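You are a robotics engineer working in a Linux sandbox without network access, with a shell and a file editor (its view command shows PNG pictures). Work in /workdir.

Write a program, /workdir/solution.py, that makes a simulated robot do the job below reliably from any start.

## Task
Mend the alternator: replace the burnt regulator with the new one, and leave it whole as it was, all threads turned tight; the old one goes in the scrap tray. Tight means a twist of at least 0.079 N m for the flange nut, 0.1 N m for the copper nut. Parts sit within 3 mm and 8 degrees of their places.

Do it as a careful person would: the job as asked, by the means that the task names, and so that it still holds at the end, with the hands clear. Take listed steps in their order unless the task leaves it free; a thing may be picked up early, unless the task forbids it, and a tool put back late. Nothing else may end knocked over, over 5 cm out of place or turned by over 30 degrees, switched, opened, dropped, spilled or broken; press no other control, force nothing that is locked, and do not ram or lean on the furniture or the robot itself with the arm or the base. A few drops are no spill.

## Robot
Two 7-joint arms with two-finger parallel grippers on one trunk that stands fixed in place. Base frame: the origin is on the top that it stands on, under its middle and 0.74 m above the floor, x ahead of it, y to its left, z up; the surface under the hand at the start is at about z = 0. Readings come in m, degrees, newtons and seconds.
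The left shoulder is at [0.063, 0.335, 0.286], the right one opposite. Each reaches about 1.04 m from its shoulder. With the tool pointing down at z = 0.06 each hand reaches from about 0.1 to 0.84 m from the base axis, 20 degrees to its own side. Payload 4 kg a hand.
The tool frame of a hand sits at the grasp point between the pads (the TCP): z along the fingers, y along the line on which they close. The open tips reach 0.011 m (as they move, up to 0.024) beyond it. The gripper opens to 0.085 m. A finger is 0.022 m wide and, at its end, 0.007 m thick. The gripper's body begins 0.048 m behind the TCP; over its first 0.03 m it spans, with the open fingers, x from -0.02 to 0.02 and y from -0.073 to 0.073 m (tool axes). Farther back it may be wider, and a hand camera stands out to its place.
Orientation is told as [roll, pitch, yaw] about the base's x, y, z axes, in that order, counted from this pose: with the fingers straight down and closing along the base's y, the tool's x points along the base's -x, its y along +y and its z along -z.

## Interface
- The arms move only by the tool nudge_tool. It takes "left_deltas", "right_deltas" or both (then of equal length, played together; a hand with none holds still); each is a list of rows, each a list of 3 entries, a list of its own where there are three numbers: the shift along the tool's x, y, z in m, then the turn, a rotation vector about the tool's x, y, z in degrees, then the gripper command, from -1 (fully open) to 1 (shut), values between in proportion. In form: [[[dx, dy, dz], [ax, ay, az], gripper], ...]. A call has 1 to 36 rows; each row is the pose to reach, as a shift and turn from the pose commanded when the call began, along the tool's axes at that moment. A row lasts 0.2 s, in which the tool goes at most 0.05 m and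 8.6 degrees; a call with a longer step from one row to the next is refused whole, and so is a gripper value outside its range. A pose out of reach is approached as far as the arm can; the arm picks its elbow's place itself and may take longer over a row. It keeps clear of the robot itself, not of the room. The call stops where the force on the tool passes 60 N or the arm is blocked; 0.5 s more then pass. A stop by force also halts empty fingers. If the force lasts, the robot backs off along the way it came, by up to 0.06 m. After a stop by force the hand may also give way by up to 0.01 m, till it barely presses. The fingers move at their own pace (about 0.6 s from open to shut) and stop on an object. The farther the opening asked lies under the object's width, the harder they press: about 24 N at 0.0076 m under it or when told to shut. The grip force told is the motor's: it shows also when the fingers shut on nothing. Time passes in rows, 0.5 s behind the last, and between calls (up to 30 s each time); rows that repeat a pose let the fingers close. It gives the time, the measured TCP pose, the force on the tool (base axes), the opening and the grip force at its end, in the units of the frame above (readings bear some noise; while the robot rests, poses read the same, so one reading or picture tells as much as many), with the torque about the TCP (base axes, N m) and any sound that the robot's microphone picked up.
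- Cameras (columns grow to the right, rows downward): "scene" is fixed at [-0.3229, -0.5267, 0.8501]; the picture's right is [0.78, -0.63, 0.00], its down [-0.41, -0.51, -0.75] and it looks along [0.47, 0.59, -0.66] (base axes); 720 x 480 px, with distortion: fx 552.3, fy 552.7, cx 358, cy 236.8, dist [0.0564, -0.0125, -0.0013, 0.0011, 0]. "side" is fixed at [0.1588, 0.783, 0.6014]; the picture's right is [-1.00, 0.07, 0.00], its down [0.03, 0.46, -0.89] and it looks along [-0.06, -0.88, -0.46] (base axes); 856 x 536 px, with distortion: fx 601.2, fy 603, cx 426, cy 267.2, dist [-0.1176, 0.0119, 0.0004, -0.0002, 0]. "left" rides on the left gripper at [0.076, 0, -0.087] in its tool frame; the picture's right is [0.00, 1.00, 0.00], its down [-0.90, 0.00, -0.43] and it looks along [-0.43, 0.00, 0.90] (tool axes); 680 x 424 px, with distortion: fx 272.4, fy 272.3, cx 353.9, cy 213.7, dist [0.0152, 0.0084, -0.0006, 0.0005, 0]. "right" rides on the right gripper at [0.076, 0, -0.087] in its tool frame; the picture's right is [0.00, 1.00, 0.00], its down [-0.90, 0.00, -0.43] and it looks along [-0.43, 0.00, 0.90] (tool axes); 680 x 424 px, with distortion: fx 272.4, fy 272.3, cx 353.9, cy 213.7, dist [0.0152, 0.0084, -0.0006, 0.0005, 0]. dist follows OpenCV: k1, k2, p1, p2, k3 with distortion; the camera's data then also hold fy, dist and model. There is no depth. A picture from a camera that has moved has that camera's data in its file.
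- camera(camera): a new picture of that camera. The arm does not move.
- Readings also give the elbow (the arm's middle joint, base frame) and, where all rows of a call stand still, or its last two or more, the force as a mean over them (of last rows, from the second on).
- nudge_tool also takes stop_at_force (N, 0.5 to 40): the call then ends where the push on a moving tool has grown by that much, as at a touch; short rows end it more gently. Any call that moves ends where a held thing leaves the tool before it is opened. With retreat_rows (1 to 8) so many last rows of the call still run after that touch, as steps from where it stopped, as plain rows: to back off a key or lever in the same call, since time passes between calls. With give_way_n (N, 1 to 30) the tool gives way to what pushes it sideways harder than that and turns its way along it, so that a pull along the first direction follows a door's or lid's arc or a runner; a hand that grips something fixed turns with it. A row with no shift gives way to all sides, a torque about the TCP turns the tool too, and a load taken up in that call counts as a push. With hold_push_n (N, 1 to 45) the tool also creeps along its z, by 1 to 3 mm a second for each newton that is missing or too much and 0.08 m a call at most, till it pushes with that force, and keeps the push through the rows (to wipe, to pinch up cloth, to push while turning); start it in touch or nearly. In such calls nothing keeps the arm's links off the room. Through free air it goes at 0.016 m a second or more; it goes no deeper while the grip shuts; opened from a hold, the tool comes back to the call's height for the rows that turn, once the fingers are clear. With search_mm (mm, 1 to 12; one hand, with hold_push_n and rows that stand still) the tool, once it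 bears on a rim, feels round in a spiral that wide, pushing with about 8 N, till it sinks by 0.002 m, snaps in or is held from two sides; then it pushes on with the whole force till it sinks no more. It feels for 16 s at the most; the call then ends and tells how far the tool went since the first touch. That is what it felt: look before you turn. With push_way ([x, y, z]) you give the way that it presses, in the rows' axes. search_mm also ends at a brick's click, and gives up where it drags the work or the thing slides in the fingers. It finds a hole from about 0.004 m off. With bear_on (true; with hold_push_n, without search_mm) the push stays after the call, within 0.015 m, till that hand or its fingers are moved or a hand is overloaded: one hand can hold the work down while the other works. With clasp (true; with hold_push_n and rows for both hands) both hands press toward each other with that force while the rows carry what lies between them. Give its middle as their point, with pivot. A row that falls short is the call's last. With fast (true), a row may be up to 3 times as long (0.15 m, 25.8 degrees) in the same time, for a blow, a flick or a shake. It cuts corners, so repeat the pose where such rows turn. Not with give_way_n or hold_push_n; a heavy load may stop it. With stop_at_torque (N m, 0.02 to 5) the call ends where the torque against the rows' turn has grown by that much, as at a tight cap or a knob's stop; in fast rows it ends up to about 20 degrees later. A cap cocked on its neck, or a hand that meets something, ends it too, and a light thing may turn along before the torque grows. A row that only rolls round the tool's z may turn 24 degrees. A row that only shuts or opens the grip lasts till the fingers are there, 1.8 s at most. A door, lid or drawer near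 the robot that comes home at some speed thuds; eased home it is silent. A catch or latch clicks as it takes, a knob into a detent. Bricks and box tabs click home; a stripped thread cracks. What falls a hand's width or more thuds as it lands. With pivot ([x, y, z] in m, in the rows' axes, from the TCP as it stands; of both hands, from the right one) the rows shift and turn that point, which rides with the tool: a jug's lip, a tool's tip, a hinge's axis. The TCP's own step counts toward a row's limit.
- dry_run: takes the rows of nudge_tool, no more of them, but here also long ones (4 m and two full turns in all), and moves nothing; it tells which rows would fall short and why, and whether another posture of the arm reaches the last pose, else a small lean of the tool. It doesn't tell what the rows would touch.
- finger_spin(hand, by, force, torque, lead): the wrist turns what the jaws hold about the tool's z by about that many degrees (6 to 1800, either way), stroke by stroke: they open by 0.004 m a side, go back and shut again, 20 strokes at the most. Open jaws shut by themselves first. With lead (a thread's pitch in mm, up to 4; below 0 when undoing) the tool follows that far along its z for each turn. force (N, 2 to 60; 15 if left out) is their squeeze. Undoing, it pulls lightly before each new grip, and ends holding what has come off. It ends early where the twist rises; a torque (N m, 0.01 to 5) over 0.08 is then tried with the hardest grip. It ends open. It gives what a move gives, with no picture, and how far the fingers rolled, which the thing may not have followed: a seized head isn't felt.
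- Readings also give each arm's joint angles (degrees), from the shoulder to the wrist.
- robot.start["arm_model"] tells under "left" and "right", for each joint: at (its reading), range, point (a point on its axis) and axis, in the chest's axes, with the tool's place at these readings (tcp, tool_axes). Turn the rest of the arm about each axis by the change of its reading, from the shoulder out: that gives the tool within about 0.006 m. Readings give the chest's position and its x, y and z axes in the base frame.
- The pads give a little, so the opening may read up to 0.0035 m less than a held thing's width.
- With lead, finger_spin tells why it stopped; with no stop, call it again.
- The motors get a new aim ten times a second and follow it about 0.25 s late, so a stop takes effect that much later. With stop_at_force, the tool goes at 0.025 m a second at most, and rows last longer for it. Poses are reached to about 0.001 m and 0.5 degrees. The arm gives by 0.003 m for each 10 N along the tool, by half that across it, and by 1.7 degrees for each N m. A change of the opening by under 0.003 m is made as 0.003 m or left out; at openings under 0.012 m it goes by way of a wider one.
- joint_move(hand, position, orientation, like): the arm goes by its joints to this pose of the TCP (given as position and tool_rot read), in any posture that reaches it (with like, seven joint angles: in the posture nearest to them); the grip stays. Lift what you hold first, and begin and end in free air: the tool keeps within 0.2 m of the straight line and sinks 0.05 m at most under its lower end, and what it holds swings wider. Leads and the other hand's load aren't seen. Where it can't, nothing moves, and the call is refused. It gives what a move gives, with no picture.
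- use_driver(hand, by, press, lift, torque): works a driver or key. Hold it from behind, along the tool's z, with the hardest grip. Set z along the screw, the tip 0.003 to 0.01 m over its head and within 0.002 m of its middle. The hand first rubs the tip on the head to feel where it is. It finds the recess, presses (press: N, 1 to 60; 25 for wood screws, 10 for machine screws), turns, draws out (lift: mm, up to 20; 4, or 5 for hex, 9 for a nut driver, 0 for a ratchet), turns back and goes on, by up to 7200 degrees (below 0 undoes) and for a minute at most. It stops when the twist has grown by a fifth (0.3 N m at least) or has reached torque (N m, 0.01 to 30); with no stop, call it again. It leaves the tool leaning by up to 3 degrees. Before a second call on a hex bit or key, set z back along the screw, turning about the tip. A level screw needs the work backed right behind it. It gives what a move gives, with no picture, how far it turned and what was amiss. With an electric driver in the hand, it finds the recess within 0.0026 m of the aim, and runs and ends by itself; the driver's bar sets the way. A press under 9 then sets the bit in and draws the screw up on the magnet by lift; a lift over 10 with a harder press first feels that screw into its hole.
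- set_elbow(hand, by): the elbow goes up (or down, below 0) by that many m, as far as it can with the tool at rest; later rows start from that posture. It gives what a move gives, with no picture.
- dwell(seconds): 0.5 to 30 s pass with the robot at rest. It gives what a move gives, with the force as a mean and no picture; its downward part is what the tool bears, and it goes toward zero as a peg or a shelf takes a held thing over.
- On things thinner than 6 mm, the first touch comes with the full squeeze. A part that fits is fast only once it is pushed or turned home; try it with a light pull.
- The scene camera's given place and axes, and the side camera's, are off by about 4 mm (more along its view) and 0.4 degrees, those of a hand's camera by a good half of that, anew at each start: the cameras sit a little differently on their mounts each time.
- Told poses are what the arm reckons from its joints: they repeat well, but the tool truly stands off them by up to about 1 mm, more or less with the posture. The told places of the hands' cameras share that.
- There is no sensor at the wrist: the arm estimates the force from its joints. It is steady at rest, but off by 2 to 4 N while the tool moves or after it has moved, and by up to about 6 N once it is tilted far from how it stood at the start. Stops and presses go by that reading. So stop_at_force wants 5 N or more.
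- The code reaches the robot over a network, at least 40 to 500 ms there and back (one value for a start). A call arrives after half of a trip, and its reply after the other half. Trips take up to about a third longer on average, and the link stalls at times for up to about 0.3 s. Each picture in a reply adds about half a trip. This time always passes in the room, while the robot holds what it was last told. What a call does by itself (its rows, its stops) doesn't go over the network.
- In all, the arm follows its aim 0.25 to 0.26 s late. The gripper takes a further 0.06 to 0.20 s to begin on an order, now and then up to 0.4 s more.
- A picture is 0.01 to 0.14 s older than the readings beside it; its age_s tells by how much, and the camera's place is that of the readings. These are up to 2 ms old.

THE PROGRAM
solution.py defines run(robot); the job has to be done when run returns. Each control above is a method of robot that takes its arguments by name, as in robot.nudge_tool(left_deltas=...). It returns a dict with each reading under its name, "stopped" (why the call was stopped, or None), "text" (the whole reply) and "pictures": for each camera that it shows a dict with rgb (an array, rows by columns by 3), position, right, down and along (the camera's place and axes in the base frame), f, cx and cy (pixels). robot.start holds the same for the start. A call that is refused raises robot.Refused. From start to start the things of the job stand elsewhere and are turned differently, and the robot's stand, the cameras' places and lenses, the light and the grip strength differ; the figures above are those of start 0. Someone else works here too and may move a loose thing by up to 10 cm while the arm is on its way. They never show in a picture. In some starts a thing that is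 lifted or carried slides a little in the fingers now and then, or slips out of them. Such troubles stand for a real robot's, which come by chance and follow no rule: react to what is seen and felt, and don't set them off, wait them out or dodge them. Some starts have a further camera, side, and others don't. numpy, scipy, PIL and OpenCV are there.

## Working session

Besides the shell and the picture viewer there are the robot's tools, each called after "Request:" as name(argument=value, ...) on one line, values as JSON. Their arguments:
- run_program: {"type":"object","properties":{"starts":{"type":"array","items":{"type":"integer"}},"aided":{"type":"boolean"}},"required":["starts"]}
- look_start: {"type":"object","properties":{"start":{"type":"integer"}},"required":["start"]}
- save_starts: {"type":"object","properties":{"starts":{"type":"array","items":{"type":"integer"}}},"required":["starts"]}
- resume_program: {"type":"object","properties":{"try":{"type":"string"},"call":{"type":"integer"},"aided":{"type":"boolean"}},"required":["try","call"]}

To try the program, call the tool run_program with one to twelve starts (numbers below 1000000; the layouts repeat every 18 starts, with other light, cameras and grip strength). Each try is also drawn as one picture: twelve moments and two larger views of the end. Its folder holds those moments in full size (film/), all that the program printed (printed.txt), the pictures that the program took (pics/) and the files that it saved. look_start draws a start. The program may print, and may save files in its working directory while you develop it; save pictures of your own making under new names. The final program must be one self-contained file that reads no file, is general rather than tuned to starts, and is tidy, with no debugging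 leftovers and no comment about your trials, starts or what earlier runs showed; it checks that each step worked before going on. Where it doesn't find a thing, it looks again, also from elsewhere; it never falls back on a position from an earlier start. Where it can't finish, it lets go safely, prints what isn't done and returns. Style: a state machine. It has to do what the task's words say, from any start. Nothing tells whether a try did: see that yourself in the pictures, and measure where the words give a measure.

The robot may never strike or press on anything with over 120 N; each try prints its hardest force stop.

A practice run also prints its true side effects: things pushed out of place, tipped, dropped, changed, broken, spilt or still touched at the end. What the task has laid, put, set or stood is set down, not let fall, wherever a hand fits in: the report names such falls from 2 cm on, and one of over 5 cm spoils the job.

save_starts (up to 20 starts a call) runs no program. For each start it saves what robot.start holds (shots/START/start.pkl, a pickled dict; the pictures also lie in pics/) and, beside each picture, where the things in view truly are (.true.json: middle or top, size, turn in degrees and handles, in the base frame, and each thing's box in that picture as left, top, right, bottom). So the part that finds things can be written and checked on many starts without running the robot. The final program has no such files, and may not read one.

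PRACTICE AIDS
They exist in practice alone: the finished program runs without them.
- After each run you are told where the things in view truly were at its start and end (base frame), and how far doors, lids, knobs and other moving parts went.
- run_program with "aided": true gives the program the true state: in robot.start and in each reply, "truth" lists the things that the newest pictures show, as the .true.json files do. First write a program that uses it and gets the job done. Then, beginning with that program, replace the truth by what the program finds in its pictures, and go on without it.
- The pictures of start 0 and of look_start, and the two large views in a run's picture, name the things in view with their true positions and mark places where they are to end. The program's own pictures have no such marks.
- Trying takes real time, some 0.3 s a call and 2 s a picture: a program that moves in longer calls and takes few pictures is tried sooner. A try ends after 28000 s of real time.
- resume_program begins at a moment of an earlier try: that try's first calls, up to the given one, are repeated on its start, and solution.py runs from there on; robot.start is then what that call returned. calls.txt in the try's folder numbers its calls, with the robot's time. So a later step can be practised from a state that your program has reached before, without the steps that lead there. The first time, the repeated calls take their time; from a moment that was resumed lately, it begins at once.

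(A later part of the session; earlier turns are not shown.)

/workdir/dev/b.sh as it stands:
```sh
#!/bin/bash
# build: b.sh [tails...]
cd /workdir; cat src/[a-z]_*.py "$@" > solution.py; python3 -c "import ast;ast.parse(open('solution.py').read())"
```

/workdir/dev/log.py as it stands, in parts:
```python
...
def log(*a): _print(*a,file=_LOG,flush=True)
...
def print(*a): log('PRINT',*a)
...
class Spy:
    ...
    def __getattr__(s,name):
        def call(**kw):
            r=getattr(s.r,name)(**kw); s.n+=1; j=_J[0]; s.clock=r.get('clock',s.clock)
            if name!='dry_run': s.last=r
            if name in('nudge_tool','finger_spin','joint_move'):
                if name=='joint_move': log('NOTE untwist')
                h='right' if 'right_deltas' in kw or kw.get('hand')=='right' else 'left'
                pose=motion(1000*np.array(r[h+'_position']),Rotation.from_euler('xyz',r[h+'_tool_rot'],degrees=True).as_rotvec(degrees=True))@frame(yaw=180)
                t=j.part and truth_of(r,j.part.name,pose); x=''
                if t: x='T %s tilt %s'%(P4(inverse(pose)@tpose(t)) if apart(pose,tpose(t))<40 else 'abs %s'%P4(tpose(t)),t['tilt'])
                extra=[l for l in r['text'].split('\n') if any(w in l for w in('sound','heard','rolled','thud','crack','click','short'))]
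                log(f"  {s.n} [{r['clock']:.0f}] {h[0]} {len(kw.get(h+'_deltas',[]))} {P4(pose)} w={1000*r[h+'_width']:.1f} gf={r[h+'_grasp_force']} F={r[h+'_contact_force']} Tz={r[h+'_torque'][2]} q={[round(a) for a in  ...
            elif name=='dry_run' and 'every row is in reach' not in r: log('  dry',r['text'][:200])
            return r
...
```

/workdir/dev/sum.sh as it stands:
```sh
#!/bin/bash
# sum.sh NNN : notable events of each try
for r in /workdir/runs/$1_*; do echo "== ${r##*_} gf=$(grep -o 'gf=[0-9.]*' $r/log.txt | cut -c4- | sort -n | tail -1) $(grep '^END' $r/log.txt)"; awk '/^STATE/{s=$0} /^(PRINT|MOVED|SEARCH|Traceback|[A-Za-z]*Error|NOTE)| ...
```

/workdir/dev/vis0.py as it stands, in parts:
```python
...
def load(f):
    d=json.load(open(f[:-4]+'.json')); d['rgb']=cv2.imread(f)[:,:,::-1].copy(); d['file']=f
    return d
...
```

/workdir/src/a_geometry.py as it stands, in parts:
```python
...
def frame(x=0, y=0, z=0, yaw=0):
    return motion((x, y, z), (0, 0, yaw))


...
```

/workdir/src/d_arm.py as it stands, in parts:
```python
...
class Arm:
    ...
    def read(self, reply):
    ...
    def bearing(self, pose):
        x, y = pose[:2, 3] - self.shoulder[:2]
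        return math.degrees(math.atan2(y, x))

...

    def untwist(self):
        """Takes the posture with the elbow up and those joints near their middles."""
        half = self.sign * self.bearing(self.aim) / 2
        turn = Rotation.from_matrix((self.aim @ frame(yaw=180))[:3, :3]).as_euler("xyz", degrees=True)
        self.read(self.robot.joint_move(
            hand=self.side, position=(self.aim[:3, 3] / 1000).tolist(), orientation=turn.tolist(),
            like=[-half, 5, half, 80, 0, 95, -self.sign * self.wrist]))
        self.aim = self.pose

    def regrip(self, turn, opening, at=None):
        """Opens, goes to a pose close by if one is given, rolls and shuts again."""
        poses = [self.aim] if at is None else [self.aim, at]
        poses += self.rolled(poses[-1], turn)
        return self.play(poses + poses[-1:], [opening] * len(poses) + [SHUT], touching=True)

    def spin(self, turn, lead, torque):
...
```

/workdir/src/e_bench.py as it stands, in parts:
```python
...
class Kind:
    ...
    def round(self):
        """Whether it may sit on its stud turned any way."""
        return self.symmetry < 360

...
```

Request:
run_program(starts=[1], aided=true)

```text
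start 1: the program ran to its end; ended at 440 s after 170 calls; force stops 0; side effects: al nut is still touched; picture: runs/019_start1/film.png
truly, at the start (base frame, m): new regulator middle [0.085, -0.047, 0.012], turned 88.0 degrees; slip ring guard middle [0.198, 0.12, 0.146], turned -90.0 degrees; alternator cover middle [0.2, 0.12, 0.153], turned -90.0 degrees; insulating bush middle [0.235, 0.15, 0.167], turned -90.0 degrees; flange nut middle [0.174, 0.16, 0.165], turned -90.0 degrees; flange nut middle [0.174, 0.08, 0.165], turned -90.0 degrees; copper nut middle [0.235, 0.15, 0.177], turned -90.0 degrees; burnt regulator middle [0.167, 0.12, 0.146], turned -90.0 degrees; scrap top [0.235, -0.103, 0.004], turned -80.0 degrees; alternator leaflet middle [0.458, 0.039, 0.133], turned -80.0 degrees; bearing cap middle [0.435, -0.21, 0.01], turned -92.0 degrees
truly, at the end (base frame, m): new regulator middle [0.085, -0.047, 0.012], turned 88.0 degrees; slip ring guard middle [0.198, 0.12, 0.146], turned -90.0 degrees; alternator cover middle [0.2, 0.12, 0.153], turned -90.0 degrees; insulating bush middle [0.368, 0.331, 0.006], turned -44.0 degrees; flange nut middle [0.321, 0.339, 0.004], turned 60.0 degrees; flange nut middle [0.28, 0.13, 0.377], turned 78.0 degrees; copper nut middle [0.321, 0.299, 0.005], turned 75.0 degrees; burnt regulator middle [0.167, 0.12, 0.146], turned -90.0 degrees; scrap top [0.235, -0.103, 0.004], turned -80.0 degrees; alternator leaflet middle [0.458, 0.039, 0.133], turned -80.0 degrees; clear lid middle [0.24, -0.445, 0.032], turned -90.0 degrees; fuse board leaflet middle [0.474, -0.7, 0.133], turned -90.0 degrees; black relay middle [0.105, -0.51, 0.026], turned -90.0 degrees; grey relay middle [0.105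, -0.45, 0.026], turned -90.0 degrees
end PUT_ASIDE flange nut 440
```

```bash
cd /workdir && grep -v '^  [0-9]* \[' runs/019_start1/log.txt | cut -c1-200 | grep -v ' pic$' | head -90; tail -22 runs/019_start1/log.txt | cut -c1-230
```

```text
STATE SURVEY None call 0 t 0 cpu 0
    find dark 4 [200. 115.   0.   0.] 0.74
    find red 4 [460.  35.   0.   9.] 0.73
    find yellow 4 [ 237.5 -102.5    0.    10.5] 0.94
    find blue 4 [ 79.  -44.    0.  177.5] 0.76
SURVEY [200.5 119.2   0.   -0. ] [460.  35.   0.   9.] [ 237.5 -102.5    0.    10.5] [ 79.  -44.    0.  177.5] [-1.5  1.5  3.4]
STATE TAKE_OFF copper nut call 27 t 40 cpu 12
    sight copper nut 0.55 0.85 vs guess [ 1.8 -0.1  0.  -0.   0.   0. ] vs true [ 0.6 -1.1 -0.4  0. ] tilt 0
STATE PUT_ASIDE copper nut call 57 t 168 cpu 12
    sight copper nut 0.88 0.95 vs guess [-2.6  1.4  0.   0.   0.  -0. ] vs true [ 1.3 -1.1  0.   0. ] tilt 0
STATE TAKE_OFF insulating bush call 63 t 177 cpu 13
STATE PUT_ASIDE insulating bush call 68 t 186 cpu 13
    sight insulating bush 0.94 0.94 vs guess [-0.2 -2.7  0.   0.   0.  -0. ] vs true [ 1.5 -1.9  0.   0. ] tilt 0
STATE TAKE_OFF flange nut call 74 t 195 cpu 13
    sight flange nut 0.55 0.65 vs guess [ 0.7 -0.5  0.   0.  -0.  -0. ] vs true [ 0.9 -0.6  0.6  0. ] tilt 0
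STATE PUT_ASIDE flange nut call 104 t 299 cpu 13
    sight flange nut 0.48 0.88 vs guess [-2.9  0.6  0.   0.   0.   0. ] vs true [ 1.5 -1.2  0.   0. ] tilt 0
STATE TAKE_OFF flange nut call 110 t 308 cpu 13
    sight flange nut 0.56 0.93 vs guess [-0.6  0.8  0.   0.   0.  -0. ] vs true [ 3.4 -1.3  0.1  0. ] tilt 0
STATE PUT_ASIDE flange nut call 140 t 419 cpu 14
PRINT flange nut: it found no way there; nothing moved
NOTE HAND [([0.321, 0.339, 0.004], 60.0, 0), ([0.28, 0.131, 0.377], 78.0, 0)]
STATE BACK_OFF flange nut call 142 t 424 cpu 14
STATE PUT_ASIDE flange nut call 142 t 424 cpu 14
PRINT flange nut: it found no way there; nothing moved
NOTE HAND [([0.321, 0.339, 0.004], 60.0, 0), ([0.28, 0.131, 0.377], 78.0, 0)]
STATE BACK_OFF flange nut call 144 t 426 cpu 14
STATE PUT_ASIDE flange nut call 144 t 426 cpu 14
PRINT flange nut: it found no way there; nothing moved
NOTE HAND [([0.321, 0.339, 0.004], 60.0, 0), ([0.28, 0.131, 0.377], 78.0, 0)]
STATE BACK_OFF flange nut call 146 t 427 cpu 14
STATE PUT_ASIDE flange nut call 146 t 427 cpu 14
PRINT flange nut: it found no way there; nothing moved
NOTE HAND [([0.321, 0.339, 0.004], 60.0, 0), ([0.279, 0.13, 0.377], 77.0, 0)]
STATE BACK_OFF flange nut call 148 t 429 cpu 15
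STATE PUT_ASIDE flange nut call 148 t 429 cpu 15
PRINT flange nut: it found no way there; nothing moved
NOTE HAND [([0.321, 0.339, 0.004], 60.0, 0), ([0.279, 0.13, 0.377], 77.0, 0)]
STATE BACK_OFF flange nut call 150 t 431 cpu 15
STATE PUT_ASIDE flange nut call 150 t 431 cpu 15
PRINT flange nut: it found no way there; nothing moved
NOTE HAND [([0.321, 0.339, 0.004], 60.0, 0), ([0.28, 0.131, 0.378], 78.0, 0)]
STATE BACK_OFF flange nut call 152 t 433 cpu 15
STATE PUT_ASIDE flange nut call 152 t 433 cpu 15
PRINT flange nut: it found no way there; nothing moved
NOTE HAND [([0.321, 0.339, 0.004], 60.0, 0), ([0.279, 0.13, 0.378], 78.0, 0)]
STATE BACK_OFF flange nut call 154 t 435 cpu 16
STATE PUT_ASIDE flange nut call 154 t 435 cpu 16
PRINT flange nut: it found no way there; nothing moved
NOTE HAND [([0.321, 0.339, 0.004], 60.0, 0), ([0.28, 0.131, 0.377], 78.0, 0)]
STATE BACK_OFF flange nut call 156 t 436 cpu 16
STATE PUT_ASIDE flange nut call 156 t 436 cpu 16
PRINT flange nut: it found no way there; nothing moved
PRINT Letting go: it found no way there; nothing moved
PRINT Not done: the new regulator is not in its place; the copper nut is not in its place; the insulating bush is not in its place; the flange nut is not in its place; the flange nut is not in its pla
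END t 440.0
STATE PUT_ASIDE flange nut call 150 t 431 cpu 15
  152 [433] l 4 [280.5 130.7 400.8 -42.1] w=10.1 gf=25.7 F=[-0.8, -0.3, 1.6] Tz=0.12 q=[150, 9, 123, 93, -8, 92, 15] T [  -0.5   -0.   -26.8 -149.9] tilt 0  
PRINT flange nut: it found no way there; nothing moved
NOTE HAND [([0.321, 0.339, 0.004], 60.0, 0), ([0.28, 0.131, 0.378], 78.0, 0)]
STATE BACK_OFF flange nut call 152 t 433 cpu 15
STATE PUT_ASIDE flange nut call 152 t 433 cpu 15
  154 [435] l 4 [279.5 129.8 400.8 -42.1] w=10.1 gf=26.1 F=[-0.4, -0.1, 1.6] Tz=0.1 q=[150, 9, 123, 93, -8, 92, 15] T [  -0.5   -0.1  -26.8 -149.9] tilt 0  
PRINT flange nut: it found no way there; nothing moved
NOTE HAND [([0.321, 0.339, 0.004], 60.0, 0), ([0.279, 0.13, 0.378], 78.0, 0)]
STATE BACK_OFF flange nut call 154 t 435 cpu 16
STATE PUT_ASIDE flange nut call 154 t 435 cpu 16
  156 [436] l 4 [280.2 130.4 399.6 -42.1] w=10.1 gf=25.8 F=[0.1, -0.1, 1.2] Tz=-0.15 q=[150, 10, 124, 94, -8, 91, 16] T [  -0.8    0.2  -26.6 -149.9] tilt 0  
PRINT flange nut: it found no way there; nothing moved
NOTE HAND [([0.321, 0.339, 0.004], 60.0, 0), ([0.28, 0.131, 0.377], 78.0, 0)]
STATE BACK_OFF flange nut call 156 t 436 cpu 16
STATE PUT_ASIDE flange nut call 156 t 436 cpu 16
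  158 [438] l 4 [279.5 130.  400.7 -42.1] w=10.1 gf=25.6 F=[-0.3, -0.3, 0.6] Tz=-0.18 q=[150, 9, 123, 93, -8, 92, 15] T [  -0.3   -0.2  -26.7 -149.9] tilt 0  
PRINT flange nut: it found no way there; nothing moved
  160 [440] l 4 [279.8 130.  399.8 -42.4] w=10.1 gf=26.1 F=[0.3, 0.4, 1.2] Tz=0.05 q=[150, 9, 122, 93, -8, 92, 15] T [   0.1    0.1  -26.8 -149.6] tilt 0  
PRINT Letting go: it found no way there; nothing moved
PRINT Not done: the new regulator is not in its place; the copper nut is not in its place; the insulating bush is not in its place; the flange nut is not in its place; the flange nut is not in its place; the burnt regulator is not
END t 440.0
```

```bash
cd /workdir && grep '^  [0-9]* \[' runs/019_start1/log.txt | cut -c1-150 | awk '{print $1,$2,$3,$4,$5,$6,$7,$8,$9}' > /dev/null; grep -o '^  [0-9]* \[[0-9]*\] . [0-9]* \[[^]]*\]\|q=\[[^]]*\]' runs/019_start1/log.txt | paste - - | awk 'NR<=22 || NR%5==0' | head -60; grep -n "joint_move" runs/017*/calls.txt | head -3; python3 - <<'E'
import pickle
s=pickle.load(open('shots/1/start.pkl','rb'))
for j in s['arm_model']['left']['joints'] if 'joints' in s['arm_model']['left'] else [s['arm_model']['left']]: print(j)
print({k:v for k,v in s['arm_model']['left'].items() if k!='joints'})
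E
```

```text
  2 [6] r 28 [ 299.6 -519.8  420.9   -3.4]	q=[2, -3, 39, 88, 2, 94, 34]
  3 [7] l 1 [ 273.   258.5  472.7 -163.5]	q=[53, -13, 24, 86, 5, 106, 136]
  5 [11] l 15 [329.4 170.3 380.2 -90. ]	q=[45, 0, 15, 94, 0, 87, 60]
  8 [14] l 14 [ 305.6 -205.   379.3  -90. ]	q=[67, 44, 6, 28, -4, 108, 26]
  11 [17] l 9 [ 120.6 -225.   379.8  -90. ]	q=[86, 36, 7, 42, -4, 102, 8]
  14 [20] l 13 [169.7 100.3 380.1 -90. ]	q=[79, -9, 12, 101, 2, 88, 23]
  17 [26] l 10 [192.1 128.  270.4 -57. ]	q=[69, -7, 11, 120, 1, 67, -2]
  20 [30] l 21 [192.7 101.9 220.   63. ]	q=[58, 1, -2, 124, 0, 56, -123]
  23 [35] l 19 [192.6 127.1 219.9 -56.9]	q=[55, -2, -2, 127, 0, 56, 1]
  26 [40] l 20 [ 214.7  115.5  219.6 -176.9]	q=[53, 1, -1, 124, 0, 56, 123]
  29 [51] l 7 [ 234.9  149.8  229.7 -150. ]	q=[48, -2, 2, 124, 0, 58, 104]
  30 [53] l 8 [ 235.3  149.   199.7 -150. ]	q=[47, 1, 2, 128, 0, 51, 105]
  31 [54] l 1 [ 234.7  150.4  199.7 -150. ]	q=[47, 1, 2, 128, 0, 51, 104]
  32 [59] l 11 [234.7 150.2 200.5  89.8]	q=[46, 1, 0, 128, 0, 52, -136]
  33 [66] l 14 [ 234.4  150.2  201.1 -150.2]	q=[39, 1, -7, 128, 0, 52, 104]
  34 [71] l 11 [234.8 150.8 201.6  90.4]	q=[40, 1, -6, 128, 0, 52, -136]
  35 [77] l 14 [ 234.4  150.3  201.  -150.1]	q=[33, 1, -13, 128, 0, 52, 104]
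  36 [82] l 11 [234.8 151.1 201.7  90.5]	q=[35, 1, -11, 127, 1, 52, -137]
  37 [89] l 14 [ 234.9  150.8  201.7 -149.7]	q=[29, 1, -16, 128, 0, 51, 104]
  38 [94] l 11 [234.8 150.4 202.6  90.2]	q=[32, 1, -14, 127, 0, 52, -136]
  39 [100] l 14 [ 234.6  150.5  202.6 -150.1]	q=[26, 1, -20, 127, 1, 52, 104]
  40 [105] l 11 [234.7 150.6 203.5  90.3]	q=[29, 1, -16, 127, 0, 52, -136]
  43 [123] l 14 [ 234.4  150.4  204.2 -150.2]	q=[24, 1, -22, 127, 1, 52, 104]
  48 [141] l 2 [234.7 150.9 205.7  89.8]	q=[26, 1, -20, 127, 0, 53, -135]
  53 [161] l 14 [ 234.5  150.5  206.5 -150.2]	q=[22, 1, -24, 127, 1, 52, 104]
  60 [174] l 9 [320.1 299.9  26.3  15.1]	q=[8, 31, 2, 141, -7, 8, -14]
  67 [184] l 1 [235.2 150.5 187.1 -44.8]	q=[34, 3, -12, 129, 1, 48, -2]
  73 [195] l 4 [368.3 331.7  69.9  -0.1]	q=[5, 25, 7, 131, -8, 24, 9]
  80 [213] l 14 [ 173.8  160.4  188.5 -150. ]	q=[45, -4, -10, 136, -1, 49, 96]
  85 [235] l 11 [173.9 160.6 190.1  90.1]	q=[-54, -44, -60, 134, -39, 75, -76]
  90 [259] l 14 [ 173.9  160.7  191.6 -150.1]	q=[42, -5, -12, 135, -2, 49, 97]
  95 [274] l 2 [174.  160.5 192.8  90.2]	q=[-54, -45, -60, 134, -39, 77, -75]
  100 [293] l 14 [ 173.6  160.5  194.4 -150.1]	q=[44, -5, -11, 135, -1, 50, 96]
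  107 [306] l 9 [320.2 339.8  27.6   0.1]	q=[-13, 32, -14, 141, 43, 11, -41]
  114 [319] l 1 [173.9  80.6 187.9 149.9]	q=[11, 13, -63, 125, 15, 50, 127]
  119 [343] l 11 [174.2  80.7 189.9  30.5]	q=[138, 22, 94, 128, -26, 57, -59]
  124 [369] l 14 [173.8  81.  191.  150. ]	q=[28, 7, -40, 125, 6, 49, 138]
  129 [393] l 11 [173.9  80.5 193.7  30.3]	q=[139, 26, 99, 127, -30, 60, -53]
  134 [406] l 2 [173.8  80.4 194.2  30.4]	q=[138, 26, 99, 127, -30, 60, -53]
  139 [419] l 3 [173.8  80.9 205.9  30. ]	q=[140, 28, 102, 126, -30, 64, -52]
  150 [431] l 4 [279.2 130.  399.7 -42.6]	q=[150, 9, 123, 93, -8, 92, 15]
  160 [440] l 4 [279.8 130.  399.8 -42.4]	q=[150, 9, 122, 93, -8, 92, 15]
69:69 180.3 s joint_move
{'at': [68.36, -15.21, 33.17, 86.26, 8.5, 106.4, 146.16], 'range': [[-175.0, 175.0], [-126.0, 126.0], [-175.0, 175.0], [2.0, 145.0], [-175.0, 175.0], [-117.0, 117.0], [-175.0, 175.0]], 'point': [[0.06, 0.33, -0.1283], [0.065, 0.332, 0.0], [0.0506, 0.3856, 0.203], [0.0265, 0.4318, 0.407], [0.1892, 0.3158, 0.4667], [0.2737, 0.2593, 0.4966], [0.2734, 0.259, 0.3291]], 'axis': [[0.0, 0.0, -1.0], [0.9295, 0.3687, 0.0], [-0.0967, 0.2438, 0.965], [0.5835, 0.7994, -0.1435], [0.7983, -0.5321, 0.282], [0.555, 0.8318, -0.0017], [-0.0012, -0.0013, -1.0]], 'slides': [False, False, False, False, False, False, False], 'tcp': [0.2732, 0.2588, 0.1871], 'tool_axes': [[-1.0, -0.0022, 0.0012], [-0.0022, 1.0, -0.0013], [-0.0012, -0.0013, -1.0]]}
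{'at': [68.36, -15.21, 33.17, 86.26, 8.5, 106.4, 146.16], 'range': [[-175.0, 175.0], [-126.0, 126.0], [-175.0, 175.0], [2.0, 145.0], [-175.0, 175.0], [-117.0, 117.0], [-175.0, 175.0]], 'point': [[0.06, 0.33, -0.1283], [0.065, 0.332, 0.0], [0.0506, 0.3856, 0.203], [0.0265, 0.4318, 0.407], [0.1892, 0.3158, 0.4667], [0.2737, 0.2593, 0.4966], [0.2734, 0.259, 0.3291]], 'axis': [[0.0, 0.0, -1.0], [0.9295, 0.3687, 0.0], [-0.0967, 0.2438, 0.965], [0.5835, 0.7994, -0.1435], [0.7983, -0.5321, 0.282], [0.555, 0.8318, -0.0017], [-0.0012, -0.0013, -1.0]], 'slides': [False, False, False, False, False, False, False], 'tcp': [0.2732, 0.2588, 0.1871], 'tool_axes': [[-1.0, -0.0022, 0.0012], [-0.0022, 1.0, -0.0013], [-0.0012, -0.0013, -1.0]]}
```

```bash
cd /workdir && ls runs | tail -16; grep -h -B2 -A2 'untwist\|joint_move' runs/017*/log.txt | cut -c1-200 | head -20; cat runs/017*/printed.txt | head -20; sed -n 139,143p runs/019_start1/calls.txt
```

```text
016_start44
016_start45
016_start46
016_start47
016_start49
016_start50
016_start51
016_start53
017_start42
018_start55
018_start56
018_start58
018_start60
018_start64
018_start69
019_start1
start [0.2348, 0.05, 0.217] [-0.1, 0.2, 119.9] [174.6, -31.8, 92.2, 116.1, 35.1, 66.7, -37.3] [0.2761, 0.338, 0.6472] None
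up [0.2347, 0.0503, 0.3378] [0.0, 0.4, 119.9] [165.3, -26.5, 78.6, 99.8, 26.2, 85.8, -29.7] [0.239, 0.366, 0.6648] None
elbow [0.2345, 0.0503, 0.3376] [-0.1, 0.2, 119.9] [169.8, -33.7, 73.7, 99.7, 32.4, 90.7, -38.5] [0.2869, 0.361, 0.6389] None
clock: 169.4
left_position: [0.2345, 0.0503, 0.3376]
left_tool_rot: [-0.1, 0.2, 119.9]
left_contact_force: [0.1, 0.5, 0.3]
left_torque: [-0.07, -0.13, 0.07]
left_width: 0.0419
left_grasp_force: 0.0
left_joint angles: [169.8, -33.7, 73.7, 99.7, 32.4, 90.7, -38.5]
left_elbow: [0.2869, 0.361, 0.6389]
r
down [0.2346, 0.0501, 0.2569] [-0.1, 0.1, 119.9] [173.0, -37.7, 80.5, 111.2, 38.0, 78.9, -43.4] [0.3119, 0.35, 0.623] None
up [0.2347, 0.0501, 0.3376] [0.0, 0.3, 119.9] [169.6, -33.7, 73.6, 99.7, 32.3, 90.6, -38.5] [0.2862, 0.3622, 0.639] None
jm [0.2344, 0.0497, 0.338] [0.0, 0.1, 119.7] [9.7, 6.5, -53.2, 96.7, 5.3, 79.4, -3.4] [0.103, 0.3311, 0.7038] None
clock: 180.3
left_position: [0.2344, 0.0497, 0.338]
left_tool_rot: [0.0, 0.1, 119.7]
left_contact_force: [-1.0, -0.5, -0.4]
139 419.3 s nudge_tool
140 419.3 s camera
141 419.8 s dry_run
142 423.8 s nudge_tool
143 424.3 s dry_rungrep: runs/017*/log.txt: No such file or directory
```

```bash
cd /workdir && for r in runs/016_*; do echo "$r $(grep -o 'q=\[[^]]*\]' $r/log.txt | head -1)"; done | head -3; grep -m3 '^  [0-9]* \[' runs/016_start*/log.txt | head -3 | cut -c1-250; cat dev/t4.py
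```

```text
runs/016_start37 
runs/016_start39 
runs/016_start40 
runs/016_start37/log.txt:  2 [6] r 28 [ 299.6 -519.9  420.    -3.6] w=85.1 gf=0.1 F=[0.0, 0.4, -0.9] Tz=-0.08 q7=34   
runs/016_start39/log.txt:  2 [6] r 28 [ 300.  -521.   420.    -3.4] w=85.2 gf=0.1 F=[-0.3, 0.2, 0.1] Tz=0.08 q7=34   
runs/016_start39/log.txt:  4 [11] l 16 [330.1 169.8 380.1 -90. ] w=85.2 gf=0.0 F=[-0.8, -0.1, 0.8] Tz=0.08 q7=59   
__name__='x'; exec(open('/workdir/dev/t3.py').read())
T=truths(16); print({k:(v.get('centre'),v['yaw'],v.get('foot_top_z')) for k,v in T.items() if k in('new regulator','alternator cover','alternator leaflet')})
j=Job(R()); arm=j.arm; b=j.bench
b.alternator=at_height(tpose(T['alternator cover']),0); b.leaflet=tpose(T['alternator leaflet']); b.tray=at_height(tpose(T['scrap']),0); p=tpose(T['new regulator'])
for g in REGULATOR.grasps: print(g.pose[:3,3],round(yaw_of(g.pose)),round(arm.wrist_at(p@g.pose)),[round(float(b.room(arm,p@g.pose,g.opening,[o]))) for o in b.obstacles()])
run='runs/013_start21'; P=oldpics(run,arm); S=P[:4];T=json.load(open(run+'/truth.json'))
alt,q=search(S,cover_pattern(161),(50,500,-350,350),8,POST_SOLIDS)
b.alternator,q=calibrate(P[4:],[P[0],P[3]],alt); b.leaflet=tpose(T['alternator leaflet']); b.tray=at_height(tpose(T['scrap']),0)
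bare=bare_table(S,b.CELLS,b.landmarks())
im=cv2.resize(np.dstack([bare.reshape(len(b.XS),-1)[::-1,::-1]*200]*3).astype(np.uint8),None,fx=3,fy=3,interpolation=0)
P16=oldpics('runs/013_start34',FakeArm())
grid([im,bgr(S[1]),bgr(P16[0]),overlay(P[5],whole_shape(),b.alternator,105,2.2)],2)
```

```bash
cd /workdir && cat > solution.py <<'E'
import numpy as np
def run(robot):
    def show(t,r): print(t,r['left_position'],r['left_tool_rot'],[round(a) for a in r['left_joint angles']],r['left_elbow'],r['left_width'],r['clock'],r.get('stopped'))
    r=robot.dwell(seconds=0.5); show('start',r)
    q=np.array(r['left_joint angles']); p=r['left_position']; o=r['left_tool_rot']
    def jm(t,**k):
        try: r=robot.joint_move(hand='left',position=k.pop('p',p),orientation=k.pop('o',o),**k); show(t,r); return True
        except robot.Refused as e: print(t,'refused',e); return False
    jm('same',like=q.tolist())
    jm('orig',like=[21,5,-21,80,0,95,0])
    jm('orig2',like=[21,5,-21,93,0,92,0])
    jm('minus40',like=(q-[40,0,40,0,0,0,0]).tolist())
    jm('minus80',like=(q-[80,0,80,0,0,0,0]).tolist())
    jm('minus120',like=(q-[120,0,120,0,0,0,0]).tolist())
    jm('orig',like=[21,5,-21,80,0,95,0])
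    jm('neg',like=[21,-5,-21,93,0,92,0])
E
```

```text
(no output)
```

Request:
resume_program(try="019_start1", call=142)

```text
start 1: the program ran to its end; ended at 426 s after 9 calls; force stops 0; side effects: al nut is still touched; picture: runs/020_start1/film.png
truly, at the start (base frame, m): new regulator middle [0.085, -0.047, 0.012], turned 88.0 degrees; slip ring guard middle [0.198, 0.12, 0.146], turned -90.0 degrees; alternator cover middle [0.2, 0.12, 0.153], turned -90.0 degrees; insulating bush middle [0.235, 0.15, 0.167], turned -90.0 degrees; flange nut middle [0.174, 0.16, 0.165], turned -90.0 degrees; flange nut middle [0.174, 0.08, 0.165], turned -90.0 degrees; copper nut middle [0.235, 0.15, 0.177], turned -90.0 degrees; burnt regulator middle [0.167, 0.12, 0.146], turned -90.0 degrees; scrap top [0.235, -0.103, 0.004], turned -80.0 degrees; alternator leaflet middle [0.458, 0.039, 0.133], turned -80.0 degrees; bearing cap middle [0.435, -0.21, 0.01], turned -92.0 degrees
truly, at the end (base frame, m): new regulator middle [0.085, -0.047, 0.012], turned 88.0 degrees; slip ring guard middle [0.198, 0.12, 0.146], turned -90.0 degrees; alternator cover middle [0.2, 0.12, 0.153], turned -90.0 degrees; insulating bush middle [0.368, 0.331, 0.006], turned -44.0 degrees; flange nut middle [0.321, 0.339, 0.004], turned 60.0 degrees; flange nut middle [0.28, 0.131, 0.377], turned 78.0 degrees; copper nut middle [0.321, 0.299, 0.005], turned 75.0 degrees; burnt regulator middle [0.167, 0.12, 0.146], turned -90.0 degrees; scrap top [0.235, -0.103, 0.004], turned -80.0 degrees; alternator leaflet middle [0.458, 0.039, 0.133], turned -80.0 degrees; clear lid middle [0.24, -0.445, 0.032], turned -90.0 degrees; fuse board leaflet middle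 [0.474, -0.7, 0.133], turned -90.0 degrees; black relay middle [0.105, -0.51, 0.026], turned -90.0 degrees; grey relay middle [0.105, -0.45, 0.026], turned -90.0 degrees
start [0.2804, 0.1305, 0.3998] [0.2, -0.1, 137.9] [150, 9, 123, 93, -8, 92, 15] [0.0051, 0.281, 0.6999] 0.0101 424.8 None
same [0.2803, 0.1305, 0.3998] [0.2, -0.1, 137.9] [143, 12, 119, 93, -10, 93, 18] [-0.0029, 0.2648, 0.6971] 0.0101 425.9 None
orig refused it found no way there; nothing moved
orig2 refused it found no way there; nothing moved
minus40 refused it found no way there; nothing moved
minus80 refused it found no way there; nothing moved
minus120 refused it found no way there; nothing moved
orig refused it found no way there; nothing moved
neg refused it found no way there; nothing moved
```

```bash
cd /workdir && cat > solution.py <<'E'
import numpy as np
def run(robot):
    S={}
    def show(t,r): S['r']=r; print(t,r['left_position'],r['left_tool_rot'],[round(a) for a in r['left_joint angles']],r['left_elbow'],r['left_width'],r['clock'],r.get('stopped'))
    r=robot.dwell(seconds=0.5); show('start',r)
    p=r['left_position']; o=r['left_tool_rot']
    def jm(t,**k):
        try: r=robot.joint_move(hand='left',position=k.pop('p',p),orientation=k.pop('o',o),**k); show(t,r); return True
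        except robot.Refused as e: print(t,'refused',e); return False
    jm('nolike')
    jm('elsewhere',p=[0.4,0.33,0.35],o=[0,0,180],like=[0,20,0,70,0,90,0]) or jm('elsewhere2',p=[0.28,0.13,0.33],like=[21,5,-21,100,0,80,0])
    for by in (0.1,-0.02,-0.03):
        try: show('elbow %s'%by,robot.set_elbow(hand='left',by=by))
        except robot.Refused as e: print('elbow refused',e)
        r=S['r']
        jm('orig',p=r['left_position'],o=r['left_tool_rot'],like=[21,5,-21,80,0,95,0])
E
```

```text
(no output)
```

Request:
resume_program(try="019_start1", call=142)

```text
start 1: the program ran to its end; ended at 441 s after 10 calls; force stops 0; side effects: al nut is still touched; picture: runs/021_start1/film.png
truly, at the start (base frame, m): new regulator middle [0.085, -0.047, 0.012], turned 88.0 degrees; slip ring guard middle [0.198, 0.12, 0.146], turned -90.0 degrees; alternator cover middle [0.2, 0.12, 0.153], turned -90.0 degrees; insulating bush middle [0.235, 0.15, 0.167], turned -90.0 degrees; flange nut middle [0.174, 0.16, 0.165], turned -90.0 degrees; flange nut middle [0.174, 0.08, 0.165], turned -90.0 degrees; copper nut middle [0.235, 0.15, 0.177], turned -90.0 degrees; burnt regulator middle [0.167, 0.12, 0.146], turned -90.0 degrees; scrap top [0.235, -0.103, 0.004], turned -80.0 degrees; alternator leaflet middle [0.458, 0.039, 0.133], turned -80.0 degrees; bearing cap middle [0.435, -0.21, 0.01], turned -92.0 degrees
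truly, at the end (base frame, m): new regulator middle [0.085, -0.047, 0.012], turned 88.0 degrees; slip ring guard middle [0.198, 0.12, 0.146], turned -90.0 degrees; alternator cover middle [0.2, 0.12, 0.153], turned -90.0 degrees; insulating bush middle [0.368, 0.331, 0.006], turned -44.0 degrees; flange nut middle [0.321, 0.339, 0.004], turned 60.0 degrees; flange nut middle [0.28, 0.13, 0.377], turned 78.0 degrees; copper nut middle [0.321, 0.299, 0.005], turned 75.0 degrees; burnt regulator middle [0.167, 0.12, 0.146], turned -90.0 degrees; scrap top [0.235, -0.103, 0.004], turned -80.0 degrees; alternator leaflet middle [0.458, 0.039, 0.133], turned -80.0 degrees; clear lid middle [0.24, -0.445, 0.032], turned -90.0 degrees; fuse board leaflet middle [0.474, -0.7, 0.133], turned -90.0 degrees; black relay middle [0.105, -0.51, 0.026], turned -90.0 degrees; grey relay middle [0.105, -0.45, 0.026], turned -90.0 degrees
start [0.2804, 0.1305, 0.3998] [0.2, -0.1, 137.9] [150, 9, 123, 93, -8, 92, 15] [0.0051, 0.281, 0.6999] 0.0101 424.8 None
nolike [0.2803, 0.1305, 0.3998] [0.2, -0.1, 137.9] [143, 12, 119, 93, -10, 93, 18] [-0.0029, 0.2648, 0.6971] 0.0101 425.9 None
elsewhere refused it found no way there; nothing moved
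elsewhere2 refused it found no way there; nothing moved
elbow 0.1 [0.2804, 0.1304, 0.3997] [0.2, -0.1, 137.9] [153, 8, 125, 93, -7, 92, 14] [0.0089, 0.2869, 0.702] 0.0101 427.3 None
orig refused it found no way there; nothing moved
elbow -0.02 [0.2805, 0.1306, 0.3999] [0.2, -0.1, 137.9] [133, 17, 117, 93, -16, 95, 26] [-0.018, 0.2249, 0.6859] 0.0101 428.9 None
orig refused it found no way there; nothing moved
elbow -0.03 [0.2806, 0.1305, 0.4001] [0.2, 0.0, 137.9] [120, 28, 120, 93, -25, 101, 40] [-0.0281, 0.1482, 0.6547] 0.0101 430.4 None
orig [0.2806, 0.1303, 0.4] [0.3, -0.1, 137.9] [15, -2, -26, 91, -1, 91, 2] [0.0469, 0.3398, 0.7059] 0.0101 441.4 None
```

```bash
cd /workdir && python3 - <<'E'
p='src/d_arm.py'; s=open(p).read()
old=s[s.index('    def untwist(self):'):s.index('    def regrip(self')]
new='''    def untwist(self):
        """Takes the posture with those joints near their middles, by way of a lower elbow if need be."""
        half = self.sign * self.bearing(self.aim) / 2
        turn = Rotation.from_matrix((self.aim @ frame(yaw=180))[:3, :3]).as_euler("xyz", degrees=True)
        for elbow in (-0.04, -0.04, 0.08):
            try:
                self.read(self.robot.joint_move(
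                    hand=self.side, position=(self.aim[:3, 3] / 1000).tolist(), orientation=turn.tolist(),
                    like=[-half, 5, half, 80, 0, 95, -self.sign * self.wrist]))
                break
            except self.robot.Refused:
                self.read(self.robot.set_elbow(hand=self.side, by=elbow))
        self.aim = self.pose

'''
open(p,'w').write(s.replace(old,new))
p='dev/log.py'; s=open(p).read()
s=s.replace("if name in('nudge_tool','finger_spin','joint_move'):","if name=='set_elbow': log('NOTE elbow',kw)\n            if name in('nudge_tool','finger_spin','joint_move'):")
open(p,'w').write(s)
E
dev/b.sh dev/log.py && echo ok
```

```text
ok
```

Request:
run_program(starts=[1,6], aided=true)

```text
start 1: the program ran to its end; ended at 698 s after 348 calls; force stops 0; side effects: none; picture: runs/022_start1/film.png
truly, at the start (base frame, m): new regulator middle [0.085, -0.047, 0.012], turned 88.0 degrees; slip ring guard middle [0.198, 0.12, 0.146], turned -90.0 degrees; alternator cover middle [0.2, 0.12, 0.153], turned -90.0 degrees; insulating bush middle [0.235, 0.15, 0.167], turned -90.0 degrees; flange nut middle [0.174, 0.16, 0.165], turned -90.0 degrees; flange nut middle [0.174, 0.08, 0.165], turned -90.0 degrees; copper nut middle [0.235, 0.15, 0.177], turned -90.0 degrees; burnt regulator middle [0.167, 0.12, 0.146], turned -90.0 degrees; scrap top [0.235, -0.103, 0.004], turned -80.0 degrees; alternator leaflet middle [0.458, 0.039, 0.133], turned -80.0 degrees; bearing cap middle [0.435, -0.21, 0.01], turned -92.0 degrees
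truly, at the end (base frame, m): new regulator middle [0.167, 0.12, 0.146], turned -90.0 degrees; slip ring guard middle [0.197, 0.12, 0.146], turned -90.0 degrees; alternator cover middle [0.2, 0.121, 0.153], turned -90.0 degrees; insulating bush middle [0.32, 0.024, 0.006], turned -90.0 degrees; flange nut middle [0.023, -0.109, 0.004], turned -30.0 degrees; flange nut middle [-0.002, -0.219, 0.004], turned 60.0 degrees; copper nut middle [0.115, -0.128, 0.005], turned -30.0 degrees; burnt regulator middle [0.235, -0.098, 0.016], turned -167.0 degrees; scrap top [0.235, -0.103, 0.004], turned -80.0 degrees; clear lid middle [0.24, -0.445, 0.032], turned -90.0 degrees; fuse board leaflet middle [0.474, -0.7, 0.133], turned -90.0 degrees; black relay middle [0.105, -0.51, 0.026], turned -90.0 degrees; grey relay middle [0.105, -0.45, 0.026], turned -90.0 degrees
end PICK_UP flange nut 698

start 6: the program ran to its end; ended at 1053 s after 393 calls; force stops 0; side effects: none; picture: runs/022_start6/film.png
truly, at the start (base frame, m): new regulator middle [0.085, -0.112, 0.012], turned -59.0 degrees; alternator cover middle [0.2, 0.02, 0.153], turned -90.0 degrees; insulating bush middle [0.235, 0.05, 0.167], turned -90.0 degrees; flange nut middle [0.174, 0.06, 0.165], turned -90.0 degrees; flange nut middle [0.174, -0.02, 0.165], turned -90.0 degrees; copper nut middle [0.235, 0.05, 0.177], turned -90.0 degrees; burnt regulator middle [0.167, 0.02, 0.146], turned -90.0 degrees; scrap top [0.23, -0.198, 0.004], turned -89.0 degrees; alternator leaflet middle [0.452, 0.077, 0.133], turned -99.0 degrees; scrap tray middle [0.23, -0.198, 0.015], turned -89.0 degrees
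truly, at the end (base frame, m): new regulator middle [0.168, 0.02, 0.146], turned -90.0 degrees; slip ring guard middle [0.198, 0.02, 0.146], turned -89.0 degrees; alternator cover middle [0.201, 0.02, 0.153], turned -90.0 degrees; insulating bush middle [0.236, 0.05, 0.167], turned -86.0 degrees; flange nut middle [0.174, 0.06, 0.165], turned 164.0 degrees; flange nut middle [0.174, -0.02, 0.165], turned 158.0 degrees; copper nut middle [0.235, 0.05, 0.177], turned 105.0 degrees; burnt regulator middle [0.227, -0.19, 0.016], turned -174.0 degrees; scrap top [0.23, -0.198, 0.004], turned -89.0 degrees; clear lid middle [0.24, -0.545, 0.032], turned -90.0 degrees; camshaft middle [0.268, 0.695, 0.041], turned 0.0 degrees; grey relay middle [0.105, -0.55, 0.026], turned -90.0 degrees; black relay middle [0.105, -0.61, 0.026], turned -90.0 degrees; camshaft rest middle [0.323, 0.695, 0.02], turned 0.0 degrees
end INSPECT burnt regulator 1053
```

```bash
cd /workdir && dev/sum.sh 022 14; grep -v '^  [0-9]* \[' runs/022_start1/log.txt | cut -c1-170 | grep -v ' pic$' | sed -n '17,100p'
```

```text
== start1 gf=26.6 END t 697.8
  PICK_UP flange nut call 233 t 563 cpu 18 :: PRINT flange nut: the fingers have not taken it
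  PICK_UP flange nut call 233 t 563 cpu 18 :: NOTE LOOSE [([0.023, -0.109, 0.004], -30.0, 0), ([-0.002, -0.219, 0.004], 60.0, 0)]
  PICK_UP flange nut call 251 t 585 cpu 19 :: PRINT flange nut: no hand can get at it
  PICK_UP flange nut call 251 t 585 cpu 19 :: NOTE LOOSE [([0.023, -0.109, 0.004], -30.0, 0), ([-0.002, -0.219, 0.004], 60.0, 0)]
  PICK_UP flange nut call 259 t 598 cpu 20 :: PRINT flange nut: no hand can get at it
  PICK_UP flange nut call 259 t 598 cpu 20 :: NOTE LOOSE [([0.023, -0.109, 0.004], -30.0, 0), ([-0.002, -0.219, 0.004], 60.0, 0)]
  PICK_UP flange nut call 267 t 610 cpu 21 :: PRINT flange nut: no hand can get at it
  PICK_UP flange nut call 267 t 610 cpu 21 :: NOTE LOOSE [([0.023, -0.109, 0.004], -30.0, 0), ([-0.002, -0.219, 0.004], 60.0, 0)]
  PICK_UP flange nut call 275 t 620 cpu 22 :: PRINT flange nut: the fingers have not taken it
  PICK_UP flange nut call 275 t 620 cpu 22 :: NOTE LOOSE [([0.023, -0.109, 0.004], -30.0, 0), ([-0.002, -0.219, 0.004], 60.0, 0)]
  PICK_UP flange nut call 290 t 637 cpu 23 :: PRINT flange nut: no hand can get at it
  PICK_UP flange nut call 290 t 637 cpu 23 :: NOTE LOOSE [([0.023, -0.109, 0.004], -30.0, 0), ([-0.002, -0.219, 0.004], 60.0, 0)]
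  PICK_UP flange nut call 307 t 655 cpu 24 :: PRINT flange nut: no hand can get at it
  PICK_UP flange nut call 307 t 655 cpu 24 :: NOTE LOOSE [([0.023, -0.109, 0.004], -30.0, 0), ([-0.002, -0.219, 0.004], 60.0, 0)]
== start6 gf=42.6 END t 1052.6
  TAKE_OFF flange nut call 73 t 190 cpu 13 :: PRINT flange nut: the fingers have met something
  TAKE_OFF flange nut call 73 t 190 cpu 13 :: NOTE SEAT [([0.174, 0.06, 0.165], -90.0, 0), ([0.174, -0.02, 0.165], -90.0, 0)]
  SEARCH flange nut call 78 t 202 cpu 13 :: NOTE untwist
  PUT_ASIDE flange nut call 114 t 327 cpu 14 :: NOTE elbow {'hand': 'left', 'by': -0.04}
  PUT_ASIDE flange nut call 114 t 327 cpu 14 :: NOTE elbow {'hand': 'left', 'by': -0.04}
  PUT_ASIDE flange nut call 114 t 327 cpu 14 :: NOTE untwist
  PICK_UP insulating bush call 326 t 875 cpu 19 :: NOTE untwist
    sight flange nut 0.62 0.90 vs guess [-2.9 -1.   0.   0.   0.  -0. ] vs true [ 0.4 -2.1  0.   0. ] tilt 0
STATE TAKE_OFF flange nut call 110 t 317 cpu 14
    sight flange nut 0.57 0.93 vs guess [-1.1  1.1  0.  -0.  -0.   0. ] vs true [ 3.3 -0.8  0.9  0. ] tilt 0
STATE PUT_ASIDE flange nut call 140 t 422 cpu 15
    sight flange nut 0.64 0.93 vs guess [-1.6  1.5  0.   0.   0.  -0. ] vs true [-0.1 -1.4  0.   0. ] tilt 0
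STATE TAKE_OFF alternator cover call 146 t 433 cpu 15
STATE PUT_ASIDE alternator cover call 151 t 443 cpu 15
    sight alternator cover 0.74 0.74 vs guess [-1.3 -3.   0.   0.   0.  -0.2] vs true [ 1.3 -2.5  0.  -0.2] tilt 0
STATE TAKE_OFF slip ring guard call 157 t 452 cpu 15
STATE PUT_ASIDE slip ring guard call 162 t 460 cpu 15
    sight slip ring guard 0.63 0.84 vs guess [ 1.9 -1.2  0.   0.   0.  -0.3] vs true [ 1.  -2.2  0.  -0.5] tilt 0
STATE TAKE_OFF burnt regulator call 168 t 469 cpu 16
STATE SCRAP burnt regulator call 173 t 480 cpu 16
    find yellow 1 [235.  -97.5   0.   13.5] 0.93
    sight burnt regulator 0.59 0.85 vs guess [ 2.8 -1.4  0.   0.   0.  -0.4] vs true [-0.  -2.4  0.   0.2] tilt 0
STATE PICK_UP new regulator call 182 t 491 cpu 16
    sight new regulator 0.63 0.76 vs guess [-0.1  1.2  0.   0.   0.  -2.1] vs true [ 2.  -1.4  0.  -0.1] tilt 0
STATE FIT new regulator call 190 t 502 cpu 17
    sight new regulator 0.62 0.76 vs guess [ 1.5  0.   1.5 -0.6 -0.4 -0.3] vs true [0.1 1.1 1.1 0.7] tilt 0
    sight new regulator 0.57 0.73 vs guess [-0.2 -0.2  0.8  0.1  1.  -0.2] vs true [ 0.3  0.5  0.8 -0.2] tilt 0
STATE PICK_UP slip ring guard call 199 t 517 cpu 17
    sight slip ring guard 0.56 0.78 vs guess [ 0.3 -0.   0.   0.   0.  -0.1] vs true [ 1.2 -2.5  0.  -0.6] tilt 0
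STATE FIT slip ring guard call 207 t 528 cpu 17
    sight slip ring guard 0.55 0.80 vs guess [-1.7 -0.1  0.9  0.3 -0.5  1.1] vs true [ 2.  -1.8  0.  -0. ] tilt 1
    sight slip ring guard 0.78 0.80 vs guess [ 0.6 -0.9 -0.1  2.2  0.9  0.9] vs true [ 1.5 -0.3 -0.1  0.9] tilt 0
STATE PICK_UP alternator cover call 216 t 540 cpu 17
    sight alternator cover 0.72 0.77 vs guess [-0.3 -0.5  0.   0.   0.   0. ] vs true [ 1.6 -2.9  0.  -0.2] tilt 0
STATE FIT alternator cover call 224 t 550 cpu 18
    sight alternator cover 0.75 0.75 vs guess [-1.   1.   0.2  0.4  0.7  0.2] vs true [-0.3 -2.7 -0.4  0.1] tilt 0
    sight alternator cover 0.77 0.82 vs guess [-0.4 -2.  -0.2  0.8 -0.2  0.3] vs true [-0.1 -2.4 -0.2  0.3] tilt 0
STATE PICK_UP flange nut call 233 t 563 cpu 18
    sight flange nut 0.66 0.90 vs guess [-0.   0.4  0.   0.   0.   0. ] vs true [-0.4 -1.6  0.   0. ] tilt 0
PRINT flange nut: the fingers have not taken it
NOTE LOOSE [([0.023, -0.109, 0.004], -30.0, 0), ([-0.002, -0.219, 0.004], 60.0, 0)]
STATE BACK_OFF flange nut call 240 t 572 cpu 18
STATE SEARCH flange nut call 242 t 575 cpu 18
    scan [0.58, 0.53, 0.35, 0.31] [array([255.,  27.,  12.,   0.]), array([137.,  27.,  12.,   0.]), array([177., -39.,   4.,   0.])]
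    sight flange nut 0.27 0.47 NONE 
    sight flange nut 0.57 0.63 vs guess [5.1 6.6 0.  0.  0.  0. ] vs true [119.1 142.6  12.    0. ] tilt 0
STATE PICK_UP flange nut call 251 t 585 cpu 19
PRINT flange nut: no hand can get at it
NOTE LOOSE [([0.023, -0.109, 0.004], -30.0, 0), ([-0.002, -0.219, 0.004], 60.0, 0)]
STATE BACK_OFF flange nut call 251 t 585 cpu 19
STATE SEARCH flange nut call 253 t 588 cpu 19
    scan [0.51, 0.5, 0.39, 0.29] [array([137.,  29.,  12.,   0.]), array([257.,  29.,  12.,   0.]), array([133.,  87.,  12.,   0.])]
    sight flange nut 0.60 0.57 vs guess [4.9 4.8 0.  0.  0.  0. ] vs true [118.9 142.8  12.    0. ] tilt 0
STATE PICK_UP flange nut call 259 t 598 cpu 20
PRINT flange nut: no hand can get at it
NOTE LOOSE [([0.023, -0.109, 0.004], -30.0, 0), ([-0.002, -0.219, 0.004], 60.0, 0)]
STATE BACK_OFF flange nut call 259 t 598 cpu 20
STATE SEARCH flange nut call 261 t 600 cpu 20
    scan [0.49, 0.44, 0.38, 0.31] [array([137.,  29.,  12.,   0.]), array([257.,  29.,  12.,   0.]), array([133.,  87.,  12.,   0.])]
    sight flange nut 0.49 0.75 vs guess [4.9 4.7 0.  0.  0.  0. ] vs true [118.9 142.7  12.    0. ] tilt 0
STATE PICK_UP flange nut call 267 t 610 cpu 21
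PRINT flange nut: no hand can get at it
NOTE LOOSE [([0.023, -0.109, 0.004], -30.0, 0), ([-0.002, -0.219, 0.004], 60.0, 0)]
STATE BACK_OFF flange nut call 267 t 610 cpu 21
STATE SEARCH flange nut call 269 t 613 cpu 21
    scan [0.43, 0.4, 0.4, 0.29] [array([257.,  29.,  12.,   0.]), array([137.,  29.,  12.,   0.]), array([133.,  87.,  12.,   0.])]
    sight flange nut 0.67 0.54 vs guess [ 5.7 -0.3  0.   0.   0.   0. ] vs true [239.7 137.7  12.    0. ] tilt 0
STATE PICK_UP flange nut call 275 t 620 cpu 22
    sight flange nut 0.53 0.36 vs guess [4.  0.1 0.  0.  0.  0. ] vs true [243.7 137.9  12.    0. ] tilt 0
PRINT flange nut: the fingers have not taken it
NOTE LOOSE [([0.023, -0.109, 0.004], -30.0, 0), ([-0.002, -0.219, 0.004], 60.0, 0)]
STATE BACK_OFF flange nut call 282 t 628 cpu 22
STATE SEARCH flange nut call 284 t 631 cpu 22
    scan [0.47, 0.38, 0.33, 0.31] [array([263., 197.,  12.,   0.]), array([145.,  29.,  12.,   0.]), array([165., -49.,   4.,   0.])]
    sight flange nut 0.80 0.55 vs guess [-2.9  5.6  0.   0.   0.   0. ] vs true [237.1 311.6  12.    0. ] tilt 0
STATE PICK_UP flange nut call 290 t 637 cpu 23
PRINT flange nut: no hand can get at it
NOTE LOOSE [([0.023, -0.109, 0.004], -30.0, 0), ([-0.002, -0.219, 0.004], 60.0, 0)]
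STATE BACK_OFF flange nut call 290 t 637 cpu 23
STATE SEARCH flange nut call 292 t 639 cpu 23
    scan [0.35, 0.32, 0.29, 0.28] [array([ 63., 245.,   0.,   0.]), array([231., 139., 161.,   0.]), array([209.,  95., 161.,   0.])]
    sight flange nut 0.01 0.00 NONE 
    sight flange nut 0.23 0.35 NONE 
    scan [0.4, 0.35, 0.27, 0.26] [array([267., 201.,  12.,   0.]), array([211.,  73., 161.,   0.]), array([211., 333.,   0.,   0.])]
    sight flange nut 0.82 0.45 vs guess [-6.   1.4  0.   0.   0.   0. ] vs true [238.  311.4  12.    0. ] tilt 0
STATE PICK_UP flange nut call 307 t 655 cpu 24
PRINT flange nut: no hand can get at it
NOTE LOOSE [([0.023, -0.109, 0.004], -30.0, 0), ([-0.002, -0.219, 0.004], 60.0, 0)]
STATE BACK_OFF flange nut call 307 t 655 cpu 25
STATE SEARCH flange nut call 309 t 657 cpu 25
    scan [0.35, 0.35, 0.3, 0.28] [array([ 63., 243.,   0.,   0.]), array([231., 141., 161.,   0.]), array([135., 357.,   0.,   0.])]
```

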